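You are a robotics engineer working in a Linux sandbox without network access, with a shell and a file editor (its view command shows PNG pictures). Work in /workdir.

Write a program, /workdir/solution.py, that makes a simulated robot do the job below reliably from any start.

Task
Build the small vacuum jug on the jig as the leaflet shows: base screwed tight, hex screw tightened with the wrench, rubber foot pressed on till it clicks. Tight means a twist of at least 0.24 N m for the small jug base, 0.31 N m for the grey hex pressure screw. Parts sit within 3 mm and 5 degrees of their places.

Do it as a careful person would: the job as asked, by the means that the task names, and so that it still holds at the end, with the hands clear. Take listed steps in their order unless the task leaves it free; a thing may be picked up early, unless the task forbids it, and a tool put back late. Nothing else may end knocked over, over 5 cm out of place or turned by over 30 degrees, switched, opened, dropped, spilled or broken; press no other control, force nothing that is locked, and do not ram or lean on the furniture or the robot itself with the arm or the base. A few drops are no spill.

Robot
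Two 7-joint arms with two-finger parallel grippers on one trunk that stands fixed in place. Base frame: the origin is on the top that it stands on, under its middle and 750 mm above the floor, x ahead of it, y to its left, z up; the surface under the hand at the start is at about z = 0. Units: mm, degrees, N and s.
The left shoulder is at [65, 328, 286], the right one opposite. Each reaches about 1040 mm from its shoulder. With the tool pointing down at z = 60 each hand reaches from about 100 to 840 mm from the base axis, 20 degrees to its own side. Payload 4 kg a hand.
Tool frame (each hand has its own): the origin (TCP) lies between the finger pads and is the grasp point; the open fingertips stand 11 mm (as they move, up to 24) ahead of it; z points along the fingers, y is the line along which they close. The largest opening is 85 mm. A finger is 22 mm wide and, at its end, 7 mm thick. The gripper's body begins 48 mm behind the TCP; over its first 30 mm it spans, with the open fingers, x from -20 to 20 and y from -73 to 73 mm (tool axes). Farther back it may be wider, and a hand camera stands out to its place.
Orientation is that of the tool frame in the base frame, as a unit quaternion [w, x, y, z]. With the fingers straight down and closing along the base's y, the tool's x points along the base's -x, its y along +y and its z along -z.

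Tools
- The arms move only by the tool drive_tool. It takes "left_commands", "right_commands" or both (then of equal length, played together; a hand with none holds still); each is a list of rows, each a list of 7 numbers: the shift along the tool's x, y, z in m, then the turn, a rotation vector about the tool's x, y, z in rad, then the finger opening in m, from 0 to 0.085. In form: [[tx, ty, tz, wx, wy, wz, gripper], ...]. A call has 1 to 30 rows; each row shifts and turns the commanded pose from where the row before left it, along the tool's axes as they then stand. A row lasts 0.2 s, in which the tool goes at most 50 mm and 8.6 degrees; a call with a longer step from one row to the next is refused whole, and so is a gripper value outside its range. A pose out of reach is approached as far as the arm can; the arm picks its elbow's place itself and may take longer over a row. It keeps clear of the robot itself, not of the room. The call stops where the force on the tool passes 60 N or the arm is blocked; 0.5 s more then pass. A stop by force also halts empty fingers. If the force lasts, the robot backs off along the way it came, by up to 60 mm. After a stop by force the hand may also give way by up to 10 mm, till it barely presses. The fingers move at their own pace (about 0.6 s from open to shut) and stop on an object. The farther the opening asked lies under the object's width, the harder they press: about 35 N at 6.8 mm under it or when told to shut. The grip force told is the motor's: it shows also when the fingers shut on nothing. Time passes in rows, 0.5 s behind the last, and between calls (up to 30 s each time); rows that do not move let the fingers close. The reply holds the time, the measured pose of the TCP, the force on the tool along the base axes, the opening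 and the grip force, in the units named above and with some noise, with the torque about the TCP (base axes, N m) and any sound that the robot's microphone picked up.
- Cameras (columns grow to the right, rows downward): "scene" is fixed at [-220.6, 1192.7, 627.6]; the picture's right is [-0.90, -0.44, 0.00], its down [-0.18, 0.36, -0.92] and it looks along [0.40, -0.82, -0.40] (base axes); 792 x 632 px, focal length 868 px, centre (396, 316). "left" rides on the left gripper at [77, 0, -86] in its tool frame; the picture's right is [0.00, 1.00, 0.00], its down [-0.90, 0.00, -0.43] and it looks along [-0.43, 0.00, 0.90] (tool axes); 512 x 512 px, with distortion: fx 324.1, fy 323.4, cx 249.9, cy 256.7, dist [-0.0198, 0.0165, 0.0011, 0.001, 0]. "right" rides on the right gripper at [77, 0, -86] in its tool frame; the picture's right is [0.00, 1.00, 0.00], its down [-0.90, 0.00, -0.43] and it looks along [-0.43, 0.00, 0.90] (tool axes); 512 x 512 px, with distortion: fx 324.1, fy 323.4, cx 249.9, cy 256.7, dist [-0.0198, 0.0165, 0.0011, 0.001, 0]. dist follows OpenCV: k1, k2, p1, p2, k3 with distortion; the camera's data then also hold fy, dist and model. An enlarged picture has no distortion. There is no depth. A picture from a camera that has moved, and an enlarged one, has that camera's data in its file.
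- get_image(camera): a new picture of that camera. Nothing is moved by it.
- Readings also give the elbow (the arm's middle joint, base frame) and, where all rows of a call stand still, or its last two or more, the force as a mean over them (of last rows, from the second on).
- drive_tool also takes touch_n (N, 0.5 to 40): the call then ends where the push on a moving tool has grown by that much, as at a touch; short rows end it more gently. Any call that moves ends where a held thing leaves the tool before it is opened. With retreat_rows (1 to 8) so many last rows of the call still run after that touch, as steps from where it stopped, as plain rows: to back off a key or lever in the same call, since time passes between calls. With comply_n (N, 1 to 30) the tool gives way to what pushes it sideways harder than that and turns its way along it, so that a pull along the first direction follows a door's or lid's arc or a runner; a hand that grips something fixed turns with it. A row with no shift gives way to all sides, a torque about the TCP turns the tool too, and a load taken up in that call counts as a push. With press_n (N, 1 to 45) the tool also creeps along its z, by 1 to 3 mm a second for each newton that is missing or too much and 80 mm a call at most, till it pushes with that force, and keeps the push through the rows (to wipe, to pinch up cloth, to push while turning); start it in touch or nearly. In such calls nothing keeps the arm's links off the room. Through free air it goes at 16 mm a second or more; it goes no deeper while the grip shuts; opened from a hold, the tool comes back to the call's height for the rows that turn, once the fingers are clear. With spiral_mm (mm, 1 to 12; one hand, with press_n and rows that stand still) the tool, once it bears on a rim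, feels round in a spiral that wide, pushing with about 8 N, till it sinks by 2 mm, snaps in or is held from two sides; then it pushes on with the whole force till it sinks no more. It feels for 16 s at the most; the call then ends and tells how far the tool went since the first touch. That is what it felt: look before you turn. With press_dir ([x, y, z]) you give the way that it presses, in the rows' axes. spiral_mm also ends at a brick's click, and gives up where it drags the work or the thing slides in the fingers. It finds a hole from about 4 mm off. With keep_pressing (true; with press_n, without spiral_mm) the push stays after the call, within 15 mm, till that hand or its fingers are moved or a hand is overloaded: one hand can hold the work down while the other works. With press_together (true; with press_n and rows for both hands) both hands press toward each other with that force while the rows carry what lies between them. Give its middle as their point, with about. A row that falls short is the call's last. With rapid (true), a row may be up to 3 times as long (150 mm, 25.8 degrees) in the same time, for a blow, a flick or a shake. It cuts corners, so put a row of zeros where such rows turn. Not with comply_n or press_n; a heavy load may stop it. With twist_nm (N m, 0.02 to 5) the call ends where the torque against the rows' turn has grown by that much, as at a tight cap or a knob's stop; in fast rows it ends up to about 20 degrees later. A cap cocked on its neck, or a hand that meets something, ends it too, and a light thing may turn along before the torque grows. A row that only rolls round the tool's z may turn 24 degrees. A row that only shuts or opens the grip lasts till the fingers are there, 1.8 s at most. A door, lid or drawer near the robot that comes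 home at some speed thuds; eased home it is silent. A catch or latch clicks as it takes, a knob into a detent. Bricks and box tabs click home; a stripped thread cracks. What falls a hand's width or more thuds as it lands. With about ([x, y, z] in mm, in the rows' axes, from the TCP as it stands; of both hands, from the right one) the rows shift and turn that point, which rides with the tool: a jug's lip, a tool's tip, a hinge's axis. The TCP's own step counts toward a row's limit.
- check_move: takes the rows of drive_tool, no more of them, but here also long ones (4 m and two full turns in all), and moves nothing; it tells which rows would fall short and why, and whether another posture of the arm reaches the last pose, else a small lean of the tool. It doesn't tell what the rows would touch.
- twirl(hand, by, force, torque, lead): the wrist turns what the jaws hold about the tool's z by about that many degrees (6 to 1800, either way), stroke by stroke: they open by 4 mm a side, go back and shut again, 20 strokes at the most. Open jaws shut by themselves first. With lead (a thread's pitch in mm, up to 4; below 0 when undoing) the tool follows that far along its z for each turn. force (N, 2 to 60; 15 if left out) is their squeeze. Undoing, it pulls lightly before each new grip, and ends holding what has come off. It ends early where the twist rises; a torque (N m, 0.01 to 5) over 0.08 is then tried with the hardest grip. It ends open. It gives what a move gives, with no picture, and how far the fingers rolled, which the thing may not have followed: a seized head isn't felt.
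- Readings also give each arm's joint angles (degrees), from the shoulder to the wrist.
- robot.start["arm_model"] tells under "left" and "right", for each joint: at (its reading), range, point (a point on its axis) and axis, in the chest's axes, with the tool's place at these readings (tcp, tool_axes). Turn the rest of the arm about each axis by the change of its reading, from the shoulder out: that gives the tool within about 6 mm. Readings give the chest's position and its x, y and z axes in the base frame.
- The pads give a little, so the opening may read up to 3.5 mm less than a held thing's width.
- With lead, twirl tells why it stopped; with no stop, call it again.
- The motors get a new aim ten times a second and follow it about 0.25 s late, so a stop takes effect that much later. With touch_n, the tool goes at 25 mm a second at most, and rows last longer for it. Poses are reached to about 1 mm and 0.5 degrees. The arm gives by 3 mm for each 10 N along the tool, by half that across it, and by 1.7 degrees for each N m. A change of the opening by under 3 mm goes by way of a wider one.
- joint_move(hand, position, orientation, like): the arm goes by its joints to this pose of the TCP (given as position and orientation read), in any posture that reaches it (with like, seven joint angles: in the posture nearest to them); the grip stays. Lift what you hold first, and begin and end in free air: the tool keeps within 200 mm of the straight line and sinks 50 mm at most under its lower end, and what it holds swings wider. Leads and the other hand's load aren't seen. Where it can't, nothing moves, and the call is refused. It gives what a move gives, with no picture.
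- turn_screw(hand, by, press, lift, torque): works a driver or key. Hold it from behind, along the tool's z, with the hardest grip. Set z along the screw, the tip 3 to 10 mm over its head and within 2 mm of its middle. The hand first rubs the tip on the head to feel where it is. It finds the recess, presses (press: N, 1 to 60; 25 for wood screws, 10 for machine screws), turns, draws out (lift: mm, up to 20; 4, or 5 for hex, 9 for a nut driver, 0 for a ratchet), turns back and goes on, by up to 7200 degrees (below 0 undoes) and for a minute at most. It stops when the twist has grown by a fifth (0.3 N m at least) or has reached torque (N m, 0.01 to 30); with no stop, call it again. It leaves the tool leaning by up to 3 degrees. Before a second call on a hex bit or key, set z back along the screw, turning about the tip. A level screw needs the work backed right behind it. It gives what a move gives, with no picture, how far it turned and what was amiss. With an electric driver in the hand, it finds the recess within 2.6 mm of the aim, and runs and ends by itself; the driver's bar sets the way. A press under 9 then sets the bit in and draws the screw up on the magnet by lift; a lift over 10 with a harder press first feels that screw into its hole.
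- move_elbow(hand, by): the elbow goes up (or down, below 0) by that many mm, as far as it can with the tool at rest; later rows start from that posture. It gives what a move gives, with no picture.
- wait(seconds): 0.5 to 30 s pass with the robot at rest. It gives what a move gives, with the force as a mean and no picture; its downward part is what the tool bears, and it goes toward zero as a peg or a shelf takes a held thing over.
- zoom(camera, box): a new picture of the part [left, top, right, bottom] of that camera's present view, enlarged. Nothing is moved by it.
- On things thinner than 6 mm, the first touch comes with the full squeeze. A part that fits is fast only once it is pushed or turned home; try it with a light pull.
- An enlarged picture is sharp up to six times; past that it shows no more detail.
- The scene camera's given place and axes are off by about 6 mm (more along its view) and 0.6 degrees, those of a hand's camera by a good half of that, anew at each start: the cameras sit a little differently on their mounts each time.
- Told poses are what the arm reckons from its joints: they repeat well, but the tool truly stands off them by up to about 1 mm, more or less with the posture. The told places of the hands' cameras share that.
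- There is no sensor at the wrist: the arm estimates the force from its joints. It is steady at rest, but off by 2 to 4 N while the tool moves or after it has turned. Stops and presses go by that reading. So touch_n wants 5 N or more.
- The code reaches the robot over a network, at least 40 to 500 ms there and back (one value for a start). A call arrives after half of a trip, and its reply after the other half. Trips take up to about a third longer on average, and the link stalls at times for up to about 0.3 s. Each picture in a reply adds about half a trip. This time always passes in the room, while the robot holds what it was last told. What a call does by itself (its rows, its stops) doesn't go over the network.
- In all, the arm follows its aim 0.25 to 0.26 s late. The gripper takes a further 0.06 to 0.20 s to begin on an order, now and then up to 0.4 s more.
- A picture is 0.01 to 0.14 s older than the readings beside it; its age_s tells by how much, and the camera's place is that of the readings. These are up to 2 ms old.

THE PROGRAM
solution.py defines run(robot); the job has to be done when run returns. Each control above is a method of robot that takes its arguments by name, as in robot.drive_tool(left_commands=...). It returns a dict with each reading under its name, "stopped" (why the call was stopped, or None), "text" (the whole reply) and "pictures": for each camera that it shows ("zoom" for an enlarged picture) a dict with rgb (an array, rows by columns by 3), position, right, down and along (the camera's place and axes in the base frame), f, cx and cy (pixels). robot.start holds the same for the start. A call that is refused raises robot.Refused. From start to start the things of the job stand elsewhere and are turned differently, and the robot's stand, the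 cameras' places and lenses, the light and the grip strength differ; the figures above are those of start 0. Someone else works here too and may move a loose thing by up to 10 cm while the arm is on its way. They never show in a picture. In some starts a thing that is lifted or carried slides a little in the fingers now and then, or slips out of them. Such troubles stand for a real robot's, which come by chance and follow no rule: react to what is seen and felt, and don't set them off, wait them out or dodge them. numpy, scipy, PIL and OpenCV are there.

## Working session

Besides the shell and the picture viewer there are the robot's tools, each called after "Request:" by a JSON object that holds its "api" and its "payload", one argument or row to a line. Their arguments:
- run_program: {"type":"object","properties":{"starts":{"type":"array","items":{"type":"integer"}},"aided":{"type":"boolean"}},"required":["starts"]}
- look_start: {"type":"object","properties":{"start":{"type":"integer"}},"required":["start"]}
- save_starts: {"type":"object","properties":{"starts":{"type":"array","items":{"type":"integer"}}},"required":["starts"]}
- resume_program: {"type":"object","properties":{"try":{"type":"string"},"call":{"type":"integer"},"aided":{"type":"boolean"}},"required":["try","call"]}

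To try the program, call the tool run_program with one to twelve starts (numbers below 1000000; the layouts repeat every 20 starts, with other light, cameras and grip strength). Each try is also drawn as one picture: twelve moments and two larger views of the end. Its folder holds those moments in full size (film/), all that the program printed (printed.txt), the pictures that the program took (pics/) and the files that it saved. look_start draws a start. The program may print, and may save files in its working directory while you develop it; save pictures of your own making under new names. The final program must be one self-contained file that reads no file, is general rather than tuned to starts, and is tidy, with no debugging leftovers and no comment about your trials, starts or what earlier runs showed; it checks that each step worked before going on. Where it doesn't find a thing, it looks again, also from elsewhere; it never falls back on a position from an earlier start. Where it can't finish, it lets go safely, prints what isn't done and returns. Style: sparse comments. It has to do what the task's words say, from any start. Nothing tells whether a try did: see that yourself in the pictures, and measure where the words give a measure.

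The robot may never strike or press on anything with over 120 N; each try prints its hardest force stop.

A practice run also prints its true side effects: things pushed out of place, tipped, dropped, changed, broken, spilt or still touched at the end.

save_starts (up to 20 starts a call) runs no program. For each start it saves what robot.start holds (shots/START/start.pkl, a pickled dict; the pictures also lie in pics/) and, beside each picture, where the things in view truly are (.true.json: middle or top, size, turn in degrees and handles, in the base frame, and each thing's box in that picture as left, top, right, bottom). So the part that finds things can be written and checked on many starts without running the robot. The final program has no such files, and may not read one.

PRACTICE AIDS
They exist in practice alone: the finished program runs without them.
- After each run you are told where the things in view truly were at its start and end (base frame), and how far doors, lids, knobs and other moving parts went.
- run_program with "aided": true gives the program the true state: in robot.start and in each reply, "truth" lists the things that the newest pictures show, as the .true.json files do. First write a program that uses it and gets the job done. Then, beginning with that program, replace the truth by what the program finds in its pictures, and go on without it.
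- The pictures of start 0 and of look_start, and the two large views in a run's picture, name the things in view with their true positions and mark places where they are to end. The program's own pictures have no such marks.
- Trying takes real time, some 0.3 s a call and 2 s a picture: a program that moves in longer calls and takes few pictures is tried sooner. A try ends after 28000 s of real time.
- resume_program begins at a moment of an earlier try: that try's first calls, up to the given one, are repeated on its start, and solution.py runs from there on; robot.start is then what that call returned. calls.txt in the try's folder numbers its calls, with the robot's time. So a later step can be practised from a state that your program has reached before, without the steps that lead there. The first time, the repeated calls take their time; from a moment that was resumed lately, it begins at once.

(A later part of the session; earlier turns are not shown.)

Request:
{"api": "run_program", "payload": {
  "starts": [31,38,40,57,60,61,63,65,69,70],
  "aided": true
}}

```text
start 31: the program ran to its end; ended at 836 s after 453 calls; force stops 0; side effects: none; picture: runs/028_start31/film.png
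truly, at the start (base frame, mm): small jug shell middle [100.0, 107.0, 53.0], turned -12.0 degrees; small seal ring middle [385.0, 286.0, 37.0], turned -90.0 degrees; small glass liner middle [456.0, 404.0, 66.0], turned -34.0 degrees; red rubber cushion middle [361.0, 104.0, 7.0], turned -105.0 degrees; small jug base middle [155.0, -143.0, 38.0], turned 47.0 degrees; grey hex pressure screw middle [194.0, -386.0, 11.0], turned -156.0 degrees; grey rubber foot middle [411.0, -124.0, 11.0], turned 169.0 degrees; leaflet middle [586.0, -41.0, 133.0], turned -84.0 degrees; bench socket wrench middle [398.0, -306.0, 36.0], turned -100.0 degrees
truly, at the end (base frame, mm): small jug shell middle [325.0, -48.0, 63.0], turned -92.0 degrees; small seal ring middle [324.0, -60.0, 26.0], turned -122.0 degrees; small glass liner middle [325.0, -60.0, 95.0], turned -119.0 degrees; red rubber cushion middle [325.0, -60.0, 159.0], turned -131.0 degrees; small jug base middle [324.0, -60.0, 144.0], turned 66.0 degrees; grey rubber foot middle [324.0, -60.0, 185.0], turned -151.0 degrees; bench socket wrench middle [398.0, -305.0, 36.0], turned -100.0 degrees
The jug is built.
elbow 515 cpu 29 ['slide base [-1  0  7  1]'] b0 b4 b47 b92 s-2 w8 w3 w16 w65 w82

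start 38: the program ran to its end; ended at 1358 s after 531 calls; force stops 0; side effects: none; picture: runs/028_start38/film.png
truly, at the start (base frame, mm): small jug shell middle [321.0, 221.0, 53.0], turned -140.0 degrees; small seal ring middle [285.0, 486.0, 37.0], turned -90.0 degrees; small glass liner middle [187.0, 286.0, 66.0], turned -157.0 degrees; red rubber cushion middle [74.0, 158.0, 7.0], turned 126.0 degrees; small jug base middle [118.0, 4.0, 38.0], turned 171.0 degrees; grey hex pressure screw middle [19.0, -84.0, 11.0], turned -160.0 degrees; grey rubber foot middle [321.0, -328.0, 11.0], turned -28.0 degrees; bench socket wrench middle [354.0, -123.0, 36.0], turned -72.0 degrees; leaflet middle [519.0, 140.0, 133.0], turned -90.0 degrees
truly, at the end (base frame, mm): small jug shell middle [224.0, 152.0, 63.0], turned -92.0 degrees; small seal ring middle [224.0, 140.0, 26.0], turned -176.0 degrees; small jug base middle [224.0, 140.0, 144.0], turned 147.0 degrees; grey hex pressure screw middle [224.0, 140.0, 181.0], turned 71.0 degrees; grey rubber foot middle [321.0, -328.0, 11.0], turned -28.0 degrees; box of cushions middle [555.0, 610.0, 30.0], turned -85.0 degrees; box of rubber feet middle [545.0, -320.0, 35.0], turned -94.0 degrees
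Trying again: a part slipped out of the fingers.
Trying again: a part slipped out of the fingers.
Trying again: a part slipped out of the fingers.
Stopped: a part slipped out of the fingers. Not done: wrench on the screw, screw tightened, wrench off the screw, screw checked, foot on the base, foot pressed home, wrench put back.
elbow 310 cpu 162 ['slide screw [ 0  0  4 -1]', 'slide wrench [  3  65 234  95]', 'search wrench', 'via wrench 95>95', 'slide wrench [ -4  -3 217   0]', 'search wrench', 'via wrench 95>0', 'search wrench', 'via wrench 95>0', 'search wrench', 'via wrench 95>95', 'slide wrench [ 2 -1  8 -4]', 'via wrench 95>0', 'slide wrench [-82 -66  76   0]', 'search wrench', 'via wrench 95>95', 'via wrench 95>0', 'slide wrench [ -2   0   2 -92]', 'moved wrench 40', 'moved wrench 223', 'search wrench', 'via wrench 150>95', 'slide wrench [  5   1   5 -27]', 'via wrench 95>0', 'search wrench', 'via wrench 150>95', 'search wrench', 'via wrench 95>0', 'slide wrench [ 22  -1 199   0]'] b7 b9 b35 b69 s-1

start 40: the program ran to its end; ended at 1140 s after 508 calls; force stops 0; side effects: none; picture: runs/028_start40/film.png
truly, at the start (base frame, mm): small jug shell middle [295.0, 240.0, 53.0], turned 17.0 degrees; small seal ring middle [385.0, 486.0, 37.0], turned -90.0 degrees; small glass liner middle [378.0, 275.0, 29.0], turned -174.0 degrees; red rubber cushion middle [485.0, 370.0, 7.0], turned 145.0 degrees; small jug base middle [294.0, -4.0, 38.0], turned -98.0 degrees; grey hex pressure screw middle [272.0, -88.0, 11.0], turned 160.0 degrees; grey rubber foot middle [398.0, -298.0, 11.0], turned -42.0 degrees; bench socket wrench middle [448.0, -107.0, 36.0], turned -91.0 degrees; leaflet middle [593.0, 79.0, 133.0], turned -89.0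 degrees
truly, at the end (base frame, mm): small jug shell middle [325.0, 152.0, 63.0], turned -92.0 degrees; small seal ring middle [325.0, 140.0, 26.0], turned -170.0 degrees; small glass liner middle [325.0, 140.0, 95.0], turned 121.0 degrees; red rubber cushion middle [324.0, 140.0, 159.0], turned 99.0 degrees; small jug base middle [324.0, 140.0, 144.0], turned -78.0 degrees; grey rubber foot middle [324.0, 140.0, 185.0], turned 16.0 degrees
The jug is built.
elbow 394 cpu 39 ['slide ring [-1  0 -2  0]', 'via liner 90>0', 'slide liner [  0   0   4 -84]', 'moved base 56', 'search base', 'slide foot [ 0 -1 -6  0]', 'slide foot [ 0  0 -7  0]'] b0 b3 b24 b44 b64 s0 w3 w-3 w30 w28 w58 w41

start 57: the program ran to its end; ended at 935 s after 498 calls; force stops 0; side effects: none; picture: runs/028_start57/film.png
truly, at the start (base frame, mm): small jug shell middle [81.0, 208.0, 53.0], turned -115.0 degrees; small seal ring middle [335.0, 536.0, 37.0], turned -90.0 degrees; small glass liner middle [297.0, 352.0, 66.0], turned -177.0 degrees; red rubber cushion middle [199.0, 418.0, 7.0], turned 48.0 degrees; small jug base middle [84.0, -163.0, 38.0], turned 14.0 degrees; grey hex pressure screw middle [98.0, 41.0, 11.0], turned 88.0 degrees; grey rubber foot middle [336.0, -216.0, 11.0], turned -43.0 degrees; leaflet middle [558.0, 238.0, 133.0], turned -90.0 degrees; bench socket wrench middle [406.0, 6.0, 36.0], turned -92.0 degrees
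truly, at the end (base frame, mm): small jug shell middle [275.0, 202.0, 63.0], turned -92.0 degrees; small seal ring middle [274.0, 190.0, 26.0], turned -152.0 degrees; small glass liner middle [274.0, 190.0, 95.0], turned 139.0 degrees; red rubber cushion middle [274.0, 190.0, 159.0], turned -18.0 degrees; small jug base middle [274.0, 190.0, 144.0], turned 33.0 degrees; grey rubber foot middle [274.0, 190.0, 185.0], turned -3.0 degrees
The jug is built.
elbow 499 cpu 32 [] b8 b5 b29 b22 b52 b75 s-4 w0 w-1 w1 w48 w59

start 60: the program ran to its end; ended at 1019 s after 481 calls; force stops 0; side effects: none; picture: runs/028_start60/film.png
truly, at the start (base frame, mm): small jug shell middle [295.0, 240.0, 53.0], turned 17.0 degrees; small seal ring middle [385.0, 486.0, 37.0], turned -90.0 degrees; small glass liner middle [378.0, 275.0, 29.0], turned -174.0 degrees; red rubber cushion middle [485.0, 370.0, 7.0], turned 145.0 degrees; small jug base middle [294.0, -4.0, 38.0], turned -98.0 degrees; grey hex pressure screw middle [272.0, -88.0, 11.0], turned 160.0 degrees; grey rubber foot middle [398.0, -298.0, 11.0], turned -42.0 degrees; bench socket wrench middle [448.0, -107.0, 36.0], turned -91.0 degrees; leaflet middle [593.0, 79.0, 133.0], turned -89.0 degrees; box of rubber feet middle [645.0, -320.0, 35.0], turned -94.0 degrees
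truly, at the end (base frame, mm): small jug shell middle [324.0, 152.0, 63.0], turned -92.0 degrees; small seal ring middle [324.0, 140.0, 26.0], turned -175.0 degrees; small glass liner middle [324.0, 140.0, 95.0], turned 122.0 degrees; red rubber cushion middle [324.0, 139.0, 159.0], turned 100.0 degrees; small jug base middle [324.0, 140.0, 144.0], turned -81.0 degrees; grey rubber foot middle [324.0, 140.0, 185.0], turned 16.0 degrees
The jug is built.
elbow 361 cpu 39 ['slide shell [ 3 -1 -3  4]', 'via liner 90>0', 'moved screw 53', 'search screw', 'slide wrench [ 2 -1  0  0]', 'slide foot [ 0  0 -2  0]'] b0 b4 b76 b50 s8 w6 w0 w18 w126 w55

start 61: the program ran to its end; ended at 927 s after 478 calls; force stops 0; side effects: none; picture: runs/028_start61/film.png
truly, at the start (base frame, mm): small jug shell middle [379.0, 82.0, 53.0], turned 41.0 degrees; small seal ring middle [385.0, 286.0, 37.0], turned -90.0 degrees; small glass liner middle [498.0, 293.0, 66.0], turned 16.0 degrees; red rubber cushion middle [291.0, 266.0, 7.0], turned 124.0 degrees; small jug base middle [181.0, -60.0, 38.0], turned 53.0 degrees; grey hex pressure screw middle [299.0, -450.0, 11.0], turned 169.0 degrees; grey rubber foot middle [170.0, -334.0, 11.0], turned 17.0 degrees; leaflet middle [609.0, -134.0, 133.0], turned -87.0 degrees; bench socket wrench middle [401.0, -274.0, 36.0], turned -119.0 degrees; box of rubber feet middle [645.0, -520.0, 35.0], turned -94.0 degrees
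truly, at the end (base frame, mm): small jug shell middle [325.0, -48.0, 63.0], turned -92.0 degrees; small seal ring middle [324.0, -60.0, 26.0], turned -90.0 degrees; small glass liner middle [325.0, -60.0, 95.0], turned -48.0 degrees; red rubber cushion middle [325.0, -60.0, 159.0], turned 171.0 degrees; small jug base middle [324.0, -60.0, 144.0], turned 32.0 degrees; grey rubber foot middle [324.0, -60.0, 185.0], turned -22.0 degrees; bench socket wrench middle [401.0, -275.0, 36.0], turned -119.0 degrees
The jug is built.
elbow 461 cpu 33 ['moved cushion 18', 'moved cushion 39', 'moved cushion 30', 'search cushion'] b-3 b-11 b1 b41 b82 s13 w-1 w9 w-8 w91 w83

start 63: the program ran to its end; ended at 1759 s after 747 calls; force stops 0; side effects: sj wrench was dropped, not set down; picture: runs/028_start63/film.png
truly, at the start (base frame, mm): small jug shell middle [253.0, 355.0, 53.0], turned -90.0 degrees; small seal ring middle [385.0, 286.0, 37.0], turned -90.0 degrees; small glass liner middle [211.0, 210.0, 66.0], turned 41.0 degrees; red rubber cushion middle [272.0, 121.0, 7.0], turned -142.0 degrees; small jug base middle [162.0, -69.0, 38.0], turned 111.0 degrees; grey hex pressure screw middle [235.0, -334.0, 11.0], turned -90.0 degrees; grey rubber foot middle [137.0, -214.0, 11.0], turned -34.0 degrees; box of cushions middle [655.0, 410.0, 30.0], turned -85.0 degrees; leaflet middle [553.0, -28.0, 133.0], turned -91.0 degrees; bench socket wrench middle [369.0, -277.0, 36.0], turned -108.0 degrees
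truly, at the end (base frame, mm): small jug shell middle [325.0, -49.0, 63.0], turned -89.0 degrees; small seal ring middle [325.0, -60.0, 26.0], turned -133.0 degrees; small jug base middle [325.0, -61.0, 144.0], turned 93.0 degrees; grey rubber foot middle [325.0, -61.0, 185.0], turned -29.0 degrees
Trying again: a part slipped out of the fingers.
Trying again: the wrench is out of reach.
Trying again: the wrench is out of reach.
Trying again: the wrench is out of reach.
Stopped: the wrench is out of reach. Not done: wrench put back.
elbow 366 cpu 375 ['slide shell [-1  0 -3  1]', 'slide wrench [-53 114 196 150]', 'search wrench', 'via wrench 150>95', 'via wrench 95>0', 'moved shell 4', 'moved wrench 39', 'moved shell 5', 'moved wrench 313', 'moved box of rubber feet 10', 'search wrench', 'via wrench 150>95', 'search wrench', 'via wrench 150>95', 'search wrench', 'via wrench 150>95', 'search wrench', 'via wrench 150>95', 'search wrench', 'via wrench 150>95', 'search wrench', 'via wrench 150>95', 'search wrench', 'search wrench', 'via wrench 95>95', 'search wrench', 'via wrench 150>95', 'search wrench', 'via wrench 95>95', 'search wrench', 'search wrench', 'via wrench 150>95', 'search wrench', 'search wrench'] b9 b4 b40 b69 s-11 w2 w6 w14 w84 w80

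start 65: the program ran to its end; ended at 835 s after 435 calls; force stops 0; side effects: none; picture: runs/028_start65/film.png
truly, at the start (base frame, mm): small jug shell middle [152.0, 97.0, 53.0], turned 150.0 degrees; small seal ring middle [385.0, 286.0, 37.0], turned -90.0 degrees; small glass liner middle [358.0, 112.0, 66.0], turned 72.0 degrees; red rubber cushion middle [217.0, 1.0, 7.0], turned 174.0 degrees; small jug base middle [201.0, -240.0, 38.0], turned 109.0 degrees; grey hex pressure screw middle [198.0, -445.0, 11.0], turned -151.0 degrees; grey rubber foot middle [199.0, -86.0, 11.0], turned -27.0 degrees; bench socket wrench middle [334.0, -274.0, 36.0], turned -98.0 degrees; leaflet middle [566.0, -76.0, 133.0], turned -85.0 degrees; box of rubber feet middle [645.0, -520.0, 35.0], turned -94.0 degrees
truly, at the end (base frame, mm): small jug shell middle [324.0, -48.0, 63.0], turned -92.0 degrees; small seal ring middle [324.0, -60.0, 26.0], turned -126.0 degrees; small glass liner middle [324.0, -60.0, 95.0], turned 52.0 degrees; red rubber cushion middle [324.0, -60.0, 159.0], turned 152.0 degrees; small jug base middle [324.0, -60.0, 144.0], turned 128.0 degrees; grey rubber foot middle [324.0, -60.0, 185.0], turned -47.0 degrees; bench socket wrench middle [336.0, -273.0, 36.0], turned -98.0 degrees
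The jug is built.
elbow 512 cpu 32 [] b-10 b6 b47 b82 s0 w1 w-3 w3 w97 w74

start 69: the program ran to its end; ended at 1110 s after 653 calls; force stops 0; side effects: none; picture: runs/028_start69/film.png
truly, at the start (base frame, mm): small jug shell middle [182.0, 56.0, 53.0], turned -112.0 degrees; small seal ring middle [335.0, 436.0, 37.0], turned -90.0 degrees; small glass liner middle [271.0, 273.0, 66.0], turned 143.0 degrees; red rubber cushion middle [394.0, 140.0, 7.0], turned -52.0 degrees; small jug base middle [137.0, 240.0, 38.0], turned -95.0 degrees; grey hex pressure screw middle [378.0, 40.0, 11.0], turned 169.0 degrees; grey rubber foot middle [246.0, -278.0, 11.0], turned -81.0 degrees; bench socket wrench middle [394.0, -117.0, 36.0], turned -101.0 degrees; leaflet middle [561.0, 107.0, 133.0], turned -90.0 degrees; box of cushions middle [605.0, 560.0, 30.0], turned -85.0 degrees
truly, at the end (base frame, mm): small jug shell middle [274.0, 102.0, 63.0], turned -92.0 degrees; small seal ring middle [274.0, 90.0, 26.0], turned -157.0 degrees; small glass liner middle [274.0, 90.0, 95.0], turned 113.0 degrees; red rubber cushion middle [274.0, 89.0, 159.0], turned -93.0 degrees; small jug base middle [274.0, 90.0, 144.0], turned -97.0 degrees; grey hex pressure screw middle [274.0, 90.0, 178.0], turned 114.0 degrees; grey rubber foot middle [274.0, 90.0, 185.0], turned -58.0 degrees
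Trying again: a part slipped out of the fingers.
Trying again: a part slipped out of the fingers.
The jug is built.
elbow 473 cpu 43 ['search cushion', 'slide screw [-1  0  3  0]', 'slide screw [0 0 3 2]', 'search foot', 'moved foot 71', 'moved foot 23', 'search foot'] b10 b-6 b6 b2 b87 b43 s7 w3 w4 w6 w48 w88

start 70: the program ran to its end; ended at 962 s after 490 calls; force stops 0; side effects: none; picture: runs/028_start70/film.png
truly, at the start (base frame, mm): small jug shell middle [446.0, 32.0, 53.0], turned -120.0 degrees; small seal ring middle [385.0, 286.0, 37.0], turned -90.0 degrees; small glass liner middle [498.0, 289.0, 66.0], turned 91.0 degrees; red rubber cushion middle [221.0, 108.0, 7.0], turned -96.0 degrees; small jug base middle [448.0, -120.0, 38.0], turned 149.0 degrees; grey hex pressure screw middle [275.0, -446.0, 11.0], turned 68.0 degrees; grey rubber foot middle [186.0, -337.0, 11.0], turned -72.0 degrees; bench socket wrench middle [357.0, -343.0, 36.0], turned -87.0 degrees; leaflet middle [619.0, -60.0, 133.0], turned -90.0 degrees
truly, at the end (base frame, mm): small jug shell middle [325.0, -49.0, 63.0], turned -90.0 degrees; small seal ring middle [326.0, -61.0, 26.0], turned -119.0 degrees; small glass liner middle [325.0, -61.0, 95.0], turned 37.0 degrees; red rubber cushion middle [325.0, -61.0, 159.0], turned -120.0 degrees; small jug base middle [325.0, -61.0, 144.0], turned 173.0 degrees; grey rubber foot middle [325.0, -61.0, 185.0], turned -25.0 degrees; bench socket wrench middle [358.0, -342.0, 36.0], turned -87.0 degrees
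Trying again: a part slipped out of the fingers.
The jug is built.
elbow 371 cpu 42 ['slide screw [ 0 -1  3  1]', 'slide wrench [ -2 107 193 150]', 'search wrench', 'via wrench 150>95', 'via wrench 95>0', 'moved shell 5', 'moved shell 5', 'slide wrench [0 0 2 0]'] b4 b11 b37 b99 s0 w-1 w6 w10 w73 w73
```

```bash
cd /workdir && wc -l src/*.py dev/shim.py && cat src/e_job.py
```

```text
  102 src/a_geo.py
   96 src/b_shapes.py
  278 src/c_vision.py
  239 src/d_arm.py
  581 src/e_job.py
  119 dev/shim.py
 1415 total
# The job

@dataclass
class Part:
    width: float  # between the pads
    hold: float  # height of the fingertips over its bottom
    height: float
    radius: float
    entry: float  # height of its bottom where it meets the jug
    seat: float  # height of its bottom once it is set down
    slack: float  # if it stops more than this over its seat, it has caught on something
    mate: str = None  # the part that it is centred on
    feel: tuple = None  # opening and height at which the fingertips can rest on it
    pitch: float = 0.0
    thread: float = 0.0  # how far it sinks when screwed home
    tight: float = 0.0  # N m


PARTS = {
    "shell": Part(71.5, 79, 106, 64, 124, 10, 5),
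    "ring": Part(42.9, -3, 6, 22, 127, 120.5, 2),
    "liner": Part(56.5, 90, 132, 29, 124, 29, 5, feel=(22, 125)),
    "cushion": Part(42.9, 2, 15, 22, 161, 152, 3, feel=(8, 15.5)),
    "base": Part(51.5, 55, 75, 36, 167, 112, 2.2, "shell", (42, 75.5), pitch=3, thread=6, tight=0.24),
    "screw": Part(27.3, 12.5, 22, 16, 181, 171, 2.2, "base", (6, 22.5), pitch=2, thread=4.4),
    "wrench": Part(36.2, 32, 72, 35, 192, 175.5, 5, "screw", tight=0.31),
    "foot": Part(58, 2, 22, 29, 189, 174, 3, "base", (20, 22.2)),
}
# Grips on a part that lies, and on one that is upside down: place on its axis, depth of the fingertips past it, width.
WAISTS = {"shell": [(98, 11, 71.5)], "ring": [(3, 5, 42.9)], "liner": [(100, 9, 56.5)], "cushion": [(5, 11, 42.9)],
          "base": [(69, 9, 51.5), (11, 11, 71.4)], "screw": [(16.5, 4, 30.8)],
          "wrench": [(43.5, 8, 36.2), (16, 10, 42.4)], "foot": [(11, 11, 58)]}
SWINGS = [(0, 0)] + [(2, angle) for angle in range(-51, 52, 6)]
WORST_COST = 130
PECKS = lattice(*[np.linspace(-3, 3, 25)] * 2)


@dataclass
class Move:
    cost: float = WORST_COST
    arm: Arm = None
    grip: np.ndarray = None  # the part's pose in the tool
    target: np.ndarray = None


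def grasp(name, pose, yaw, lean=0.0):
    """The tool's pose for holding an upright part."""
    part = PARTS[name]
    slant = np.sin(np.radians(lean))
    hold = max(part.hold, 1.5 - pose[2, 3]) + 11 * abs(slant) * (1 - abs(slant))
    return shift(*placed(pose, [0, 0, hold])) @ pointing(yaw, lean) @ shift(-11 * slant, 0, -fingertip(part.width))


def waist(name, pose):
    return WAISTS[name][-1 if tilt_of(pose) > 120 else 0]


def waist_grasp(name, pose, yaw, lean):
    """The tool's pose for holding a fallen part, with the fingertips short of the end that they point to."""
    station, depth, width = waist(name, pose)
    across, _, along = pose[:3, 2] @ pointing(yaw, lean)[:3, :3]
    margin = 2.5 + depth * abs(along) + 11 * abs(across)
    station = min(station, PARTS[name].height - margin) if along > 0 else max(station, margin)
    return shift(*placed(pose, [0, 0, station])) @ pointing(yaw, lean) @ shift(z=depth - fingertip(width))


def grasps(name, pose):
    if not upright(pose):
        yaw, step = (heading(pose[:, 2]), 180) if sideways(pose) else (yaw_of(pose) + 90, SHAPES[name].period or 30)
        leans = (-60, -52, -45, -38, -30, -16, 0, 16, 25, 35)
        tools = [waist_grasp(name, pose, yaw + k, lean) for k in range(0, 360, step) for lean in leans]
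        if name == "wrench" and tilt_of(pose) < 120:
            # Only a finger that is nearly square to it fits between its socket and its bar.
            return [tool for tool in tools if abs(tool[:, 2] @ pose[:, 2]) < 0.22]
        return tools
    turns = {"shell": [a + b for a in (-90, 90) for b in range(-40, 41, 10)], "screw": range(0, 360, 60),
             "wrench": (0, 180)}.get(name, range(0, 360, 15))
    leans = (0, 10, 20, -10, -20) if name == "wrench" else (0, 10, 20, 28, 35, -15)
    return [grasp(name, pose, yaw_of(pose) + k, lean) for k in turns for lean in leans]


def body(name, pose):
    return placed(pose, np.vstack(SHAPES[name].solids + SHAPES[name].rims))


def raised(tool, name, pose, gap):
    """The tool lifted till its fingertips are a gap over the part."""
    tips = placed(tool, lattice((-11, 11), [0], [fingertip(PARTS[name].width)]))
    return shift(z=body(name, pose)[:, 2].max() + gap - tips[:, 2].min()) @ tool


class Job:
    def __init__(self, robot):
        self.setbacks = (Trouble, robot.Refused)
        self.arms = [Arm(robot, side) for side in SHOULDERS]
        self.things = {}
        self.sources = defaultdict(list)  # poses on the bench that each part was taken from
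        self.doubts = defaultdict(list)  # poses at which each part could not be taken
        self.last_seen = {}
        self.blocked = []
        self.clutter = np.zeros((0, 3))
        self.skyline = 135
        self.held = self.grip = None

    def use(self, arm):
        if arm is not self.arm or abs(arm.joints[2]) > 50:
            self.arm.park()
        self.arm = arm
        return arm

    # Finding things

    def survey(self):
        self.things.clear()
        for arm in self.arms:
            arm.unfold()
        sweeps = [self.use(arm).sweep() for arm in self.arms]
        views = sum(sweeps, [])
        self.map_bench(views)
        if not self.spot("jig", views):
            self.search("jig")
        for arm, sweep in zip(self.arms[::-1], sweeps[::-1]):
            self.measure_jig(self.use(arm), sweep)
        for name in ("cushion", "base", "shell", "foot", "screw", "ring", "wrench", "liner"):
            if not self.spot(name, views, fallen=False):
                self.spot(name, views)
        self.map_bench(views)

    def map_bench(self, views):
        self.clutter, fence = surroundings(views)
        for name in set(self.things) - {"ring"}:
            self.clutter = self.clutter[depth_within(body(name, self.things[name]), self.clutter) < -12]
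        for arm in self.arms:
            arm.clutter, arm.fence = self.clutter, fence

    def measure_jig(self, arm, sweep):
        post, views = origin(self.things["jig"]), list(sweep)
        for roll, height, back in ((-110, 300, 30), (-35, 215, 45), (35, 300, 10), (110, 215, 45)):
            arm.travel(shift(*post[:2], height) @ pointing(arm.facing(post) + roll) @ shift(-back), self.skyline, 80)
            views.append(arm.look(post + [0, 0, 30], 105))
        arm.mount, arm.jig = calibrate(views, self.things["jig"])
        arm.cast = colour_cast(views[-4:], arm.jig)
        for view in sweep:
            view.recolour(arm.cast)
        self.things["jig"] = arm.jig

    def sightings(self, name, views, near, radius, strictness, fallen=True):
        """The poses that a thing may have, best first, within the radius and where nothing else is known to stand."""
        free = (norm((BENCH - near)[:, :2], axis=1) < radius).reshape(len(BENCH_X), -1).astype(np.uint8)
        taken = [placed(pose, solid) for other, pose in self.things.items() for solid in SHAPES[other].solids]
        taken += [point + lattice((-7, 7), (-7, 7), [0]) for point in self.clutter if abs(point[2]) > 80 and name in PARTS]
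        for points in taken if radius > 50 else []:
            cells = (points[:, 1::-1] - [BENCH_Y[0], BENCH_X[0]]) / 4
            cv2.fillConvexPoly(free, cv2.convexHull(cells.round().astype(np.int32)), 0)
        found = [(score * 0.8 ** sum(alike(pose, doubted) for doubted in self.doubts[name]), pose)
                 for stance in stances(name) if fallen or upright(stance[0])
                 for score, pose in candidates(views, name, BENCH[free.ravel() > 0], stance)
                 if score > strictness * SHAPES[name].least]
        return [pose for _, pose in sorted(found, key=lambda pair: -pair[0])]

    def spot(self, name, views, near=(0, 0, 0), radius=np.inf, strictness=1.0, fallen=True):
        for pose in self.sightings(name, views, near, radius, strictness, fallen)[:1]:
            self.things[name] = pose
        return name in self.things

    def forget(self, name):
        self.last_seen[name] = self.things.pop(name)

    def look_around(self, point, radius):
        return self.use(min(self.arms, key=lambda arm: norm(point - arm.shoulder))).look_around(point, radius)

    def outlooks(self, name):
        """Views of where a thing was last, then of the whole bench from ever more places."""
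        if name in self.last_seen:
            last = origin(self.last_seen[name]) * [1, 1, 0]
            yield self.look_around(last, 500), last, 340
        views = []
        for bearings, distance, height in ((range(-75, 70, 35), 330, 380), (range(-120, 130, 40), 180, 430)):
            for arm in self.arms:
                views += self.use(arm).sweep(bearings, distance=distance, height=height)
            yield views, (0, 0, 0), np.inf

    def search(self, name):
        """Looks for a thing, and examines what may be it more closely."""
        solids, examined = SHAPES[name].solids, []
        radius = np.ptp(np.vstack(solids), axis=0).max() / 2 + 35
        for count, outlook in enumerate(self.outlooks(name), 1):
            for glimpse in self.sightings(name, *outlook, strictness=0.3):
                middle = placed(glimpse, solids[0]).mean(0)
                if len(examined) < 3 * count and all(norm((middle - other)[:2]) > 25 for other in examined):
                    examined.append(middle)
                    if self.spot(name, self.look_around(middle, radius), middle, 35, strictness=0.7):
                        return
            if count == 1 and self.sources[name] and self.seen_askew(name):
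                return
        raise Trouble(f"the {name} is nowhere to be seen")

    def seen_askew(self, name):
        part = PARTS[name]
        seat = shift(*origin(self.things["jig"])[:2], part.seat) @ turn(z=yaw_of(self.last_seen[name]))
        pose, score = fit_askew(self.look_around(placed(seat, [0, 0, part.height]), part.radius + 35), name, seat)
        if score > 0.15:
            self.things[name] = pose
        return name in self.things

    def enough(self, name):
        """The score that a close view needs; less for a part that has been searched for and found anew."""
        return 0.12 if name in self.last_seen else 0.17

    def sight(self, name, reach=6, doubt=0, least=0.17):
        """Measures a thing from close by; tells whether it is still where it was thought to be."""
        part, pose = PARTS[name], self.things[name]
        view = self.arm.look(placed(pose, [0, 0, 0.65 * part.height]), max(part.radius, 0.5 * part.height) + 15)
        pose, score = refit([view], name, pose, reach, doubt)
        if score > least:
            self.things[name] = pose
        return score > least

    def obstacles(self, name):
        others = [body(other, pose) for other, pose in self.things.items() if other != name]
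        points = np.vstack([ROBOT, self.clutter, self.arm.fence, *others])
        points = points[np.argsort(-points[:, 2])]
        return points[np.unique((points[:, :2] / 4).round(), axis=0, return_index=True)[1]]

    # Picking up and carrying

    def cost(self, arm, name, pose, tool, obstacles):
        """How awkward and how tight it is to hold a part at a pose. What a raised part rests on is no obstacle."""
        part = PARTS[name]
        aloft = shift(z=self.skyline + part.hold + 45 - tool[2, 3]) @ tool
        strain = (arm.strain(tool) + arm.strain(aloft)) / 2
        if strain == np.inf:
            return strain
        apart = norm(obstacles[:, :2] - origin(pose)[:2], axis=1)
        near = obstacles[(apart < 400) & (apart > (60 if upright(pose) and pose[2, 3] > 5 else 0))]
        return strain + (max(14 - clearance(tool, min(part.width + 14, WIDE_OPEN), near), 0) / 3) ** 2

    def plan(self, name, pose, targets, obstacles, limit=WORST_COST):
        """The easiest move that takes a part from a pose to one of an arm's targets."""
        picks = []
        for arm, tool in product(self.arms, grasps(name, pose)):
            failures = sum(arm is other and norm(step_between(tool, tried)) < 25 for other, tried in self.blocked)
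            picks.append((self.cost(arm, name, pose, tool, obstacles) + 20 * failures, arm, tool))
        best = Move(limit)
        for cost, arm, tool in sorted(picks, key=lambda pick: pick[0]):
            hand = inv(pose) @ tool
            for target in targets[arm] if cost < best.cost else []:
                total = cost + self.cost(arm, name, target, target @ hand, obstacles) + norm(origin(target - pose)) / 200
                if total < best.cost:
                    best = Move(total, arm, inv(hand), target)
        return best

    def free_places(self, obstacles):
        """A few roomy places on the bench within easy reach of each arm."""
        places = lattice(range(160, 570, 20), range(-560, 620, 20))
        room = np.array([norm(obstacles[:, :2] - place, axis=1).min() for place in places])
        for arm, distance in product(self.arms, (300, 380, 460)):
            yield places[(np.minimum(room, 140) - abs(norm(places - arm.shoulder[:2], axis=1) - distance) / 5).argmax()]

    def route(self, name, targets):
        """The next move, and whether it is the last: a part may first go to a free place to be righted or regripped."""
        pose, obstacles = self.things[name], self.obstacles(name)
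        best = direct = self.plan(name, pose, targets, obstacles) if upright(pose) else Move()
        spins = [0] if upright(pose) or sideways(pose) else range(0, 360, SHAPES[name].period or 30)
        handy = []
        for rest, _, period in stances(name)[:1 if upright(pose) else None]:
            if best.cost < 30:
                break
            spots = [shift(*place) @ turn(z=yaw) @ rest for place in self.free_places(obstacles) for yaw in range(0, 360, 30)]
            handy += [spot @ turn(z=spin) for spot in spots if not period or self.plan(name, spot, targets, obstacles, 23).arm
                      for spin in (spins if sideways(rest) else [0])]
            targets = dict.fromkeys(self.arms, list(handy))
            move = self.plan(name, pose, targets, obstacles, best.cost - 15)
            best = move if move.arm else best
        return best, best is direct

    def pick(self, name, targets):
        """Takes a part from wherever it has got to; returns the target chosen for it."""
        for _ in range(10):
            if name not in self.things:
                self.search(name)
            pose = self.things[name]
            move, last = self.route(name, targets)
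            if move.arm is None:
                self.forget(name)
                raise Trouble(f"the {name} is out of reach")
            tool = pose @ inv(move.grip)
            self.use(move.arm).jaws = WIDE_OPEN
            try:
                self.arm.travel(raised(tool, name, pose, 45), self.skyline, 55)
                if not self.sight(name, least=self.enough(name)):
                    self.lose_track(name)
                elif norm(step_between(pose, self.things[name])) < 6:
                    self.take(name, move.grip)
            except Blocked:
                self.blocked.append((self.arm, tool))
                self.lose_track(name)
            if self.held and last:
                return move.target
            if self.held:
                self.set_down(move.target)
        raise Trouble(f"the {name} could not be picked up")

    def lose_track(self, name):
        if not (self.over_jig(self.things[name]) and self.seen_in_place(name)):
            self.doubts[name].append(self.things[name])
            self.forget(name)

    def take(self, name, grip):
        arm, part, pose = self.arm, PARTS[name], self.things[name]
        tool = pose @ inv(grip)
        width = part.width if upright(pose) else waist(name, pose)[2]
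        arm.jaws = min(width + 14, WIDE_OPEN)
        arm.reach(tool, [raised(tool, name, pose, 8)], pace=5, touch_n=7)
        arm.close_on(width)
        self.held, self.grip = name, inv(arm.tool) @ pose
        self.grip[1, 3] = 0
        if not self.over_jig(pose):
            self.sources[name].append(pose)
        arm.rise(arm.tool[2, 3] + 25, pace=7)

    def check_grip(self, slips):
        arm, name, part = self.arm, self.held, PARTS[self.held]
        pose = arm.tool @ self.grip
        view = arm.look(placed(pose, [0, 0, 0.65 * part.height]), max(part.radius + 20, 0.45 * part.height))
        pose, score = fit_held(view, name, pose, arm.tool, slips)
        if score < self.enough(name):
            raise Trouble(f"the {name} has shifted in the fingers")
        self.grip = inv(arm.tool) @ pose

    def carry(self, pose):
        """Brings the held part to a pose, over everything that stands on the bench."""
        goal = pose @ inv(self.grip)
        hang = max(tool[2, 3] - body(self.held, tool @ self.grip)[:, 2].min() for tool in (self.arm.tool, goal))
        self.arm.travel(goal, self.skyline, 25 + max(hang, 30))

    def release(self):
        arm, name = self.arm, self.held
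        self.things[name], self.held = arm.tool @ self.grip, None
        arm.let_go()
        arm.drive([arm.tool @ shift(z=-40)], pace=15)
        arm.rise(raised(arm.tool, name, self.things[name], 20)[2, 3], pace=15)

    def set_down(self, pose):
        arm, name = self.arm, self.held
        self.carry(shift(z=45) @ pose)
        if upright(pose) and not upright(self.sources[name][-1]) and PARTS[name].height >= 75:
            self.check_grip(SWINGS)
            swung = tilt_of(arm.tool @ self.grip) > 6
            if swung and self.cost(arm, name, pose, pose @ inv(self.grip), self.obstacles(name)) > 50:
                raise Trouble(f"the {name} has swung too far in the fingers")
            arm.reach(shift(z=35) @ pose @ inv(self.grip), spin=4)
        for pace in (2.5, 1):
            arm.drive([shift(z=-12) @ pose @ inv(self.grip)], pace=pace, touch_n=5)
        self.release()
        self.things[name] = pose

    # Work on the jig

    def over_jig(self, pose):
        return norm((origin(pose) - origin(self.things["jig"]))[:2]) < 20

    def seats(self, name, arm):
        """The poses in which an arm may set a part on the jig."""
        period = {"shell": 360, "wrench": 60}.get(name, 20)
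        yaw = yaw_of(self.things["screw"] if name == "wrench" else arm.jig)
        return [shift(*origin(arm.jig)[:2], PARTS[name].seat) @ turn(z=yaw + k) for k in range(0, 360, period)]

    def aim(self, target):
        """Holds the part beside the jug, looks at both and returns the target centred on the mating part."""
        name, part = self.held, PARTS[self.held]
        aside = [0, 0, 0] if part.mate is None else [35, 50, 0] if name == "wrench" else [part.radius + 25, 0, 0]
        aside = placed(turn(z=yaw_of(target @ inv(self.grip))), aside)
        self.carry(shift(*aside[:2], part.entry - part.seat + 30) @ target)
        self.check_grip([(depth, 0) for depth in (0, -4, -8, -12, *np.arange(3, part.height - part.hold, 4))])
        if part.mate is None or not self.sight(part.mate, 3):
            return target
        spin = wrap(yaw_of(self.things["screw"]) - yaw_of(target), 60) if name == "wrench" else 0
        return nudged(target, [*(origin(self.things[part.mate]) - origin(target))[:2], 0, 0, 0, spin])

    def lower(self, target):
        """Feels the held part down onto its seat, trying the likeliest spot nearby wherever it catches."""
        arm, part = self.arm, PARTS[self.held]
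        seated = target @ inv(self.grip)
        gap = (arm.tool @ self.grip)[2, 3] - part.seat - 5
        odds = np.exp(-0.4 * norm(PECKS, axis=1) ** 2)
        arm.reach(shift(z=gap + 5) @ seated, pace=15)
        for _ in range(10):
            goal = shift(*PECKS[odds.argmax()]) @ seated
            arm.drive([shift(z=gap + 3) @ goal], pace=5)
            if not (gap > 25 and arm.drive([shift(z=20) @ goal], pace=4, touch_n=6)):
                arm.drive([shift(z=0 if self.held == "ring" else -12) @ goal], pace=1.5, touch_n=5)
            *touched, gap = origin(arm.tool @ self.grip) - origin(target)
            if gap < part.slack:
                return True
            odds *= 0.05 + 0.95 * ramp(norm(PECKS - touched, axis=1), 0.4, 1.1)
            arm.drive([shift(z=5) @ arm.tool], pace=5)
        return False

    def hangs_on_post(self, name):
        post = origin(self.arm.jig)
        view = self.arm.look(post + [0, 0, 90], 45)
        return max(refit([view], name, shift(*post[:2], z), 2)[1] for z in range(55, 126, 5)) > 0.21

    def seen_in_place(self, name):
        """Looks down on the jug, from several sides if need be."""
        arm, part, post = self.arm, PARTS[name], origin(self.arm.jig)
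        self.things[name] = shift(*post[:2], part.seat) @ turn(z=yaw_of(self.things[name]))
        top = max(self.skyline, part.seat + part.height)
        arm.jaws = WIDE_OPEN
        for roll in (np.clip(arm.polar(arm.tool)[3], -100, 100), 60, -60):
            arm.travel(shift(*post[:2], top + 50) @ pointing(arm.facing(post) + roll) @ shift(-55), top, 50)
            if name == "ring":
                return not self.hangs_on_post(name)
            if self.sight(name, 3, 30 if SHAPES[name].period else 0, least=0.12):
                return True
        return False

    def feel_height(self, name):
        """Rests the fingertips on a part on the jig and returns the height of its bottom."""
        arm, pose = self.arm, self.things[name]
        opening, rest = PARTS[name].feel
        top = placed(pose, [0, 0, rest + fingertip(opening)])
        tool = shift(*top) @ pointing(arm.facing(top) + np.clip(arm.polar(arm.tool)[3], -100, 100))
        arm.travel(shift(z=25) @ tool, self.skyline, 45)
        arm.set_jaws(opening)
        for _ in range(2):
            if arm.tool[2, 3] > top[2] + 1.5:
                arm.drive([shift(z=-9) @ tool], pace=1.5, touch_n=5)
        return pose[2, 3] + arm.tool[2, 3] - top[2]

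    def put_on(self, name):
        part = PARTS[name]
        target = self.pick(name, {arm: self.seats(name, arm) for arm in self.arms})
        try:
            if not any(self.lower(self.aim(target)) for _ in range(2)):
                raise Trouble(f"the {name} does not go into its place")
            self.release()
        except Lost:
            if not self.over_jig(self.arm.tool @ self.grip):
                raise
            self.release()
        if not self.seen_in_place(name):
            raise Trouble(f"the {name} is not to be seen in its place")
        if part.feel:
            self.things[name][2, 3] = self.feel_height(name)
        if abs(self.things[name][2, 3] - part.seat) > part.slack:
            raise Trouble(f"the {name} does not sit at its height")
        if name != "wrench":
            self.skyline = max(self.skyline, part.seat + part.height)

    def stroke(self, name):
        """Takes a fresh grip and turns a part clockwise; returns the twist that it ended with."""
        arm, part, pose = self.arm, PARTS[name], self.things[name]
        period, yaw = SHAPES[name].period, arm.facing(origin(pose)) + 120
        spare = (yaw - yaw_of(pose)) % period if period else 0
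        tool = grasp(name, pose, yaw - spare)
        above = raised(tool, name, pose, 12)
        arm.rise(above[2, 3], pace=20)
        arm.jaws = part.width + 14
        arm.roll_to(tool)
        arm.reach(tool, [above], pace=5, touch_n=7)
        arm.close_on(part.width)
        idle, lean_in = arm.twist, 1.2 if part.pitch else 0
        angles = np.linspace(0, 240 - spare, int((240 - spare) / 7) + 2)[1:]
        if arm.drive([nudged(tool, [0, 0, -lean_in - part.pitch * angle / 360, 0, 0, -angle]) for angle in angles],
                     twist_nm=0.5):
            # The arm slackens after a stop, so the twist is built up again in small steps.
            for _ in range(18):
                if arm.twist - idle < part.tight + 0.35:
                    arm.drive([arm.tool @ turn(z=2.5)])
        turned = wrap(yaw_of(tool) - yaw_of(arm.tool) - 120) + 120
        self.things[name] = nudged(pose, [0, 0, -part.pitch * turned / 360, 0, 0, -turned])
        self.things[name][2, 3] = max(self.things[name][2, 3], part.seat - part.thread)
        loaded = arm.steady_twist()
        arm.let_go()
        twist = loaded - arm.steady_twist()
        arm.rise(above[2, 3] + 20, pace=20)
        if period and not self.sight(name, 2, period // 2):
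            raise Trouble(f"the {name} is out of sight")
        return twist

    def tighten(self, name):
        """Turns till two strokes have ended with enough twist, as a single reading may be too high."""
        firm = 0
        for _ in range(12):
            firm += self.stroke(name) > PARTS[name].tight + 0.07
            if firm == 2:
                return
        raise Trouble(f"turning the {name} meets too little resistance")

    def check_home(self, name):
        part = PARTS[name]
        self.things[name][2, 3] = part.seat - part.thread
        if self.feel_height(name) > part.seat - part.thread + 2:
            raise Trouble(f"the {name} is tight before it is home")

    # The leaflet's steps

    def screw_base(self):
        self.tighten("base")
        self.check_home("base")

    def remove_wrench(self):
        if "wrench" in self.things and self.over_jig(self.things["wrench"]):
            self.return_wrench()

    def return_wrench(self):
        home = next(filter(upright, self.sources["wrench"]))
        if "wrench" not in self.things or not alike(self.things["wrench"], home):
            self.set_down(self.pick("wrench", dict.fromkeys(self.arms, [home])))
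            if not self.sight("wrench"):
                self.forget("wrench")
                raise Trouble("the wrench does not stand in its place")

    def press_foot(self):
        arm = self.arm
        for force in (20, 35):
            self.feel_height("foot")
            arm.drive([arm.tool] * 8, press_n=force)
            arm.rise(arm.tool[2, 3] + 25, pace=10)
            if "snap" in arm.heard:
                return
        raise Trouble("the foot does not click")

    def steps(self):
        return [("finding the jig", self.survey),
                ("shell on the jig", partial(self.put_on, "shell")),
                ("seal ring in the shell", partial(self.put_on, "ring")),
                ("liner in the shell", partial(self.put_on, "liner")),
                ("cushion on the liner", partial(self.put_on, "cushion")),
                ("base on the shell", partial(self.put_on, "base")),
                ("base screwed tight", self.screw_base),
                ("screw in the base", partial(self.put_on, "screw")),
                ("screw started", partial(self.stroke, "screw")),
                ("wrench on the screw", partial(self.put_on, "wrench")),
                ("screw tightened", partial(self.tighten, "wrench")),
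                ("wrench off the screw", self.remove_wrench),
                ("screw checked", partial(self.check_home, "screw")),
                ("foot on the base", partial(self.put_on, "foot")),
                ("foot pressed home", self.press_foot),
                ("wrench put back", self.return_wrench)]

    def free_hand(self):
        """Puts a held part back; it is looked for afresh, like a lost one."""
        name = self.held
        if name and self.arm.load_width:
            with suppress(Lost):
                self.set_down(self.sources[name][-1])
        if self.held:
            self.release()
        if name:
            self.forget(name)

    def insist(self, step):
        for _ in range(3):
            try:
                return step()
            except self.setbacks as setback:
                print(f"Trying again: {setback}.")
                self.free_hand()
        return step()

    def build(self):
        steps = self.steps()
        try:
            while steps:
                self.insist(steps[0][1])
                steps.pop(0)
            print("The jug is built.")
        except self.setbacks as setback:
            print(f"Stopped: {setback}. Not done: {', '.join(label for label, _ in steps)}.")
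        with suppress(*self.setbacks):
            self.free_hand()
        with suppress(*self.setbacks):
            self.arm.park()


def run(robot):
    Job(robot).build()
```

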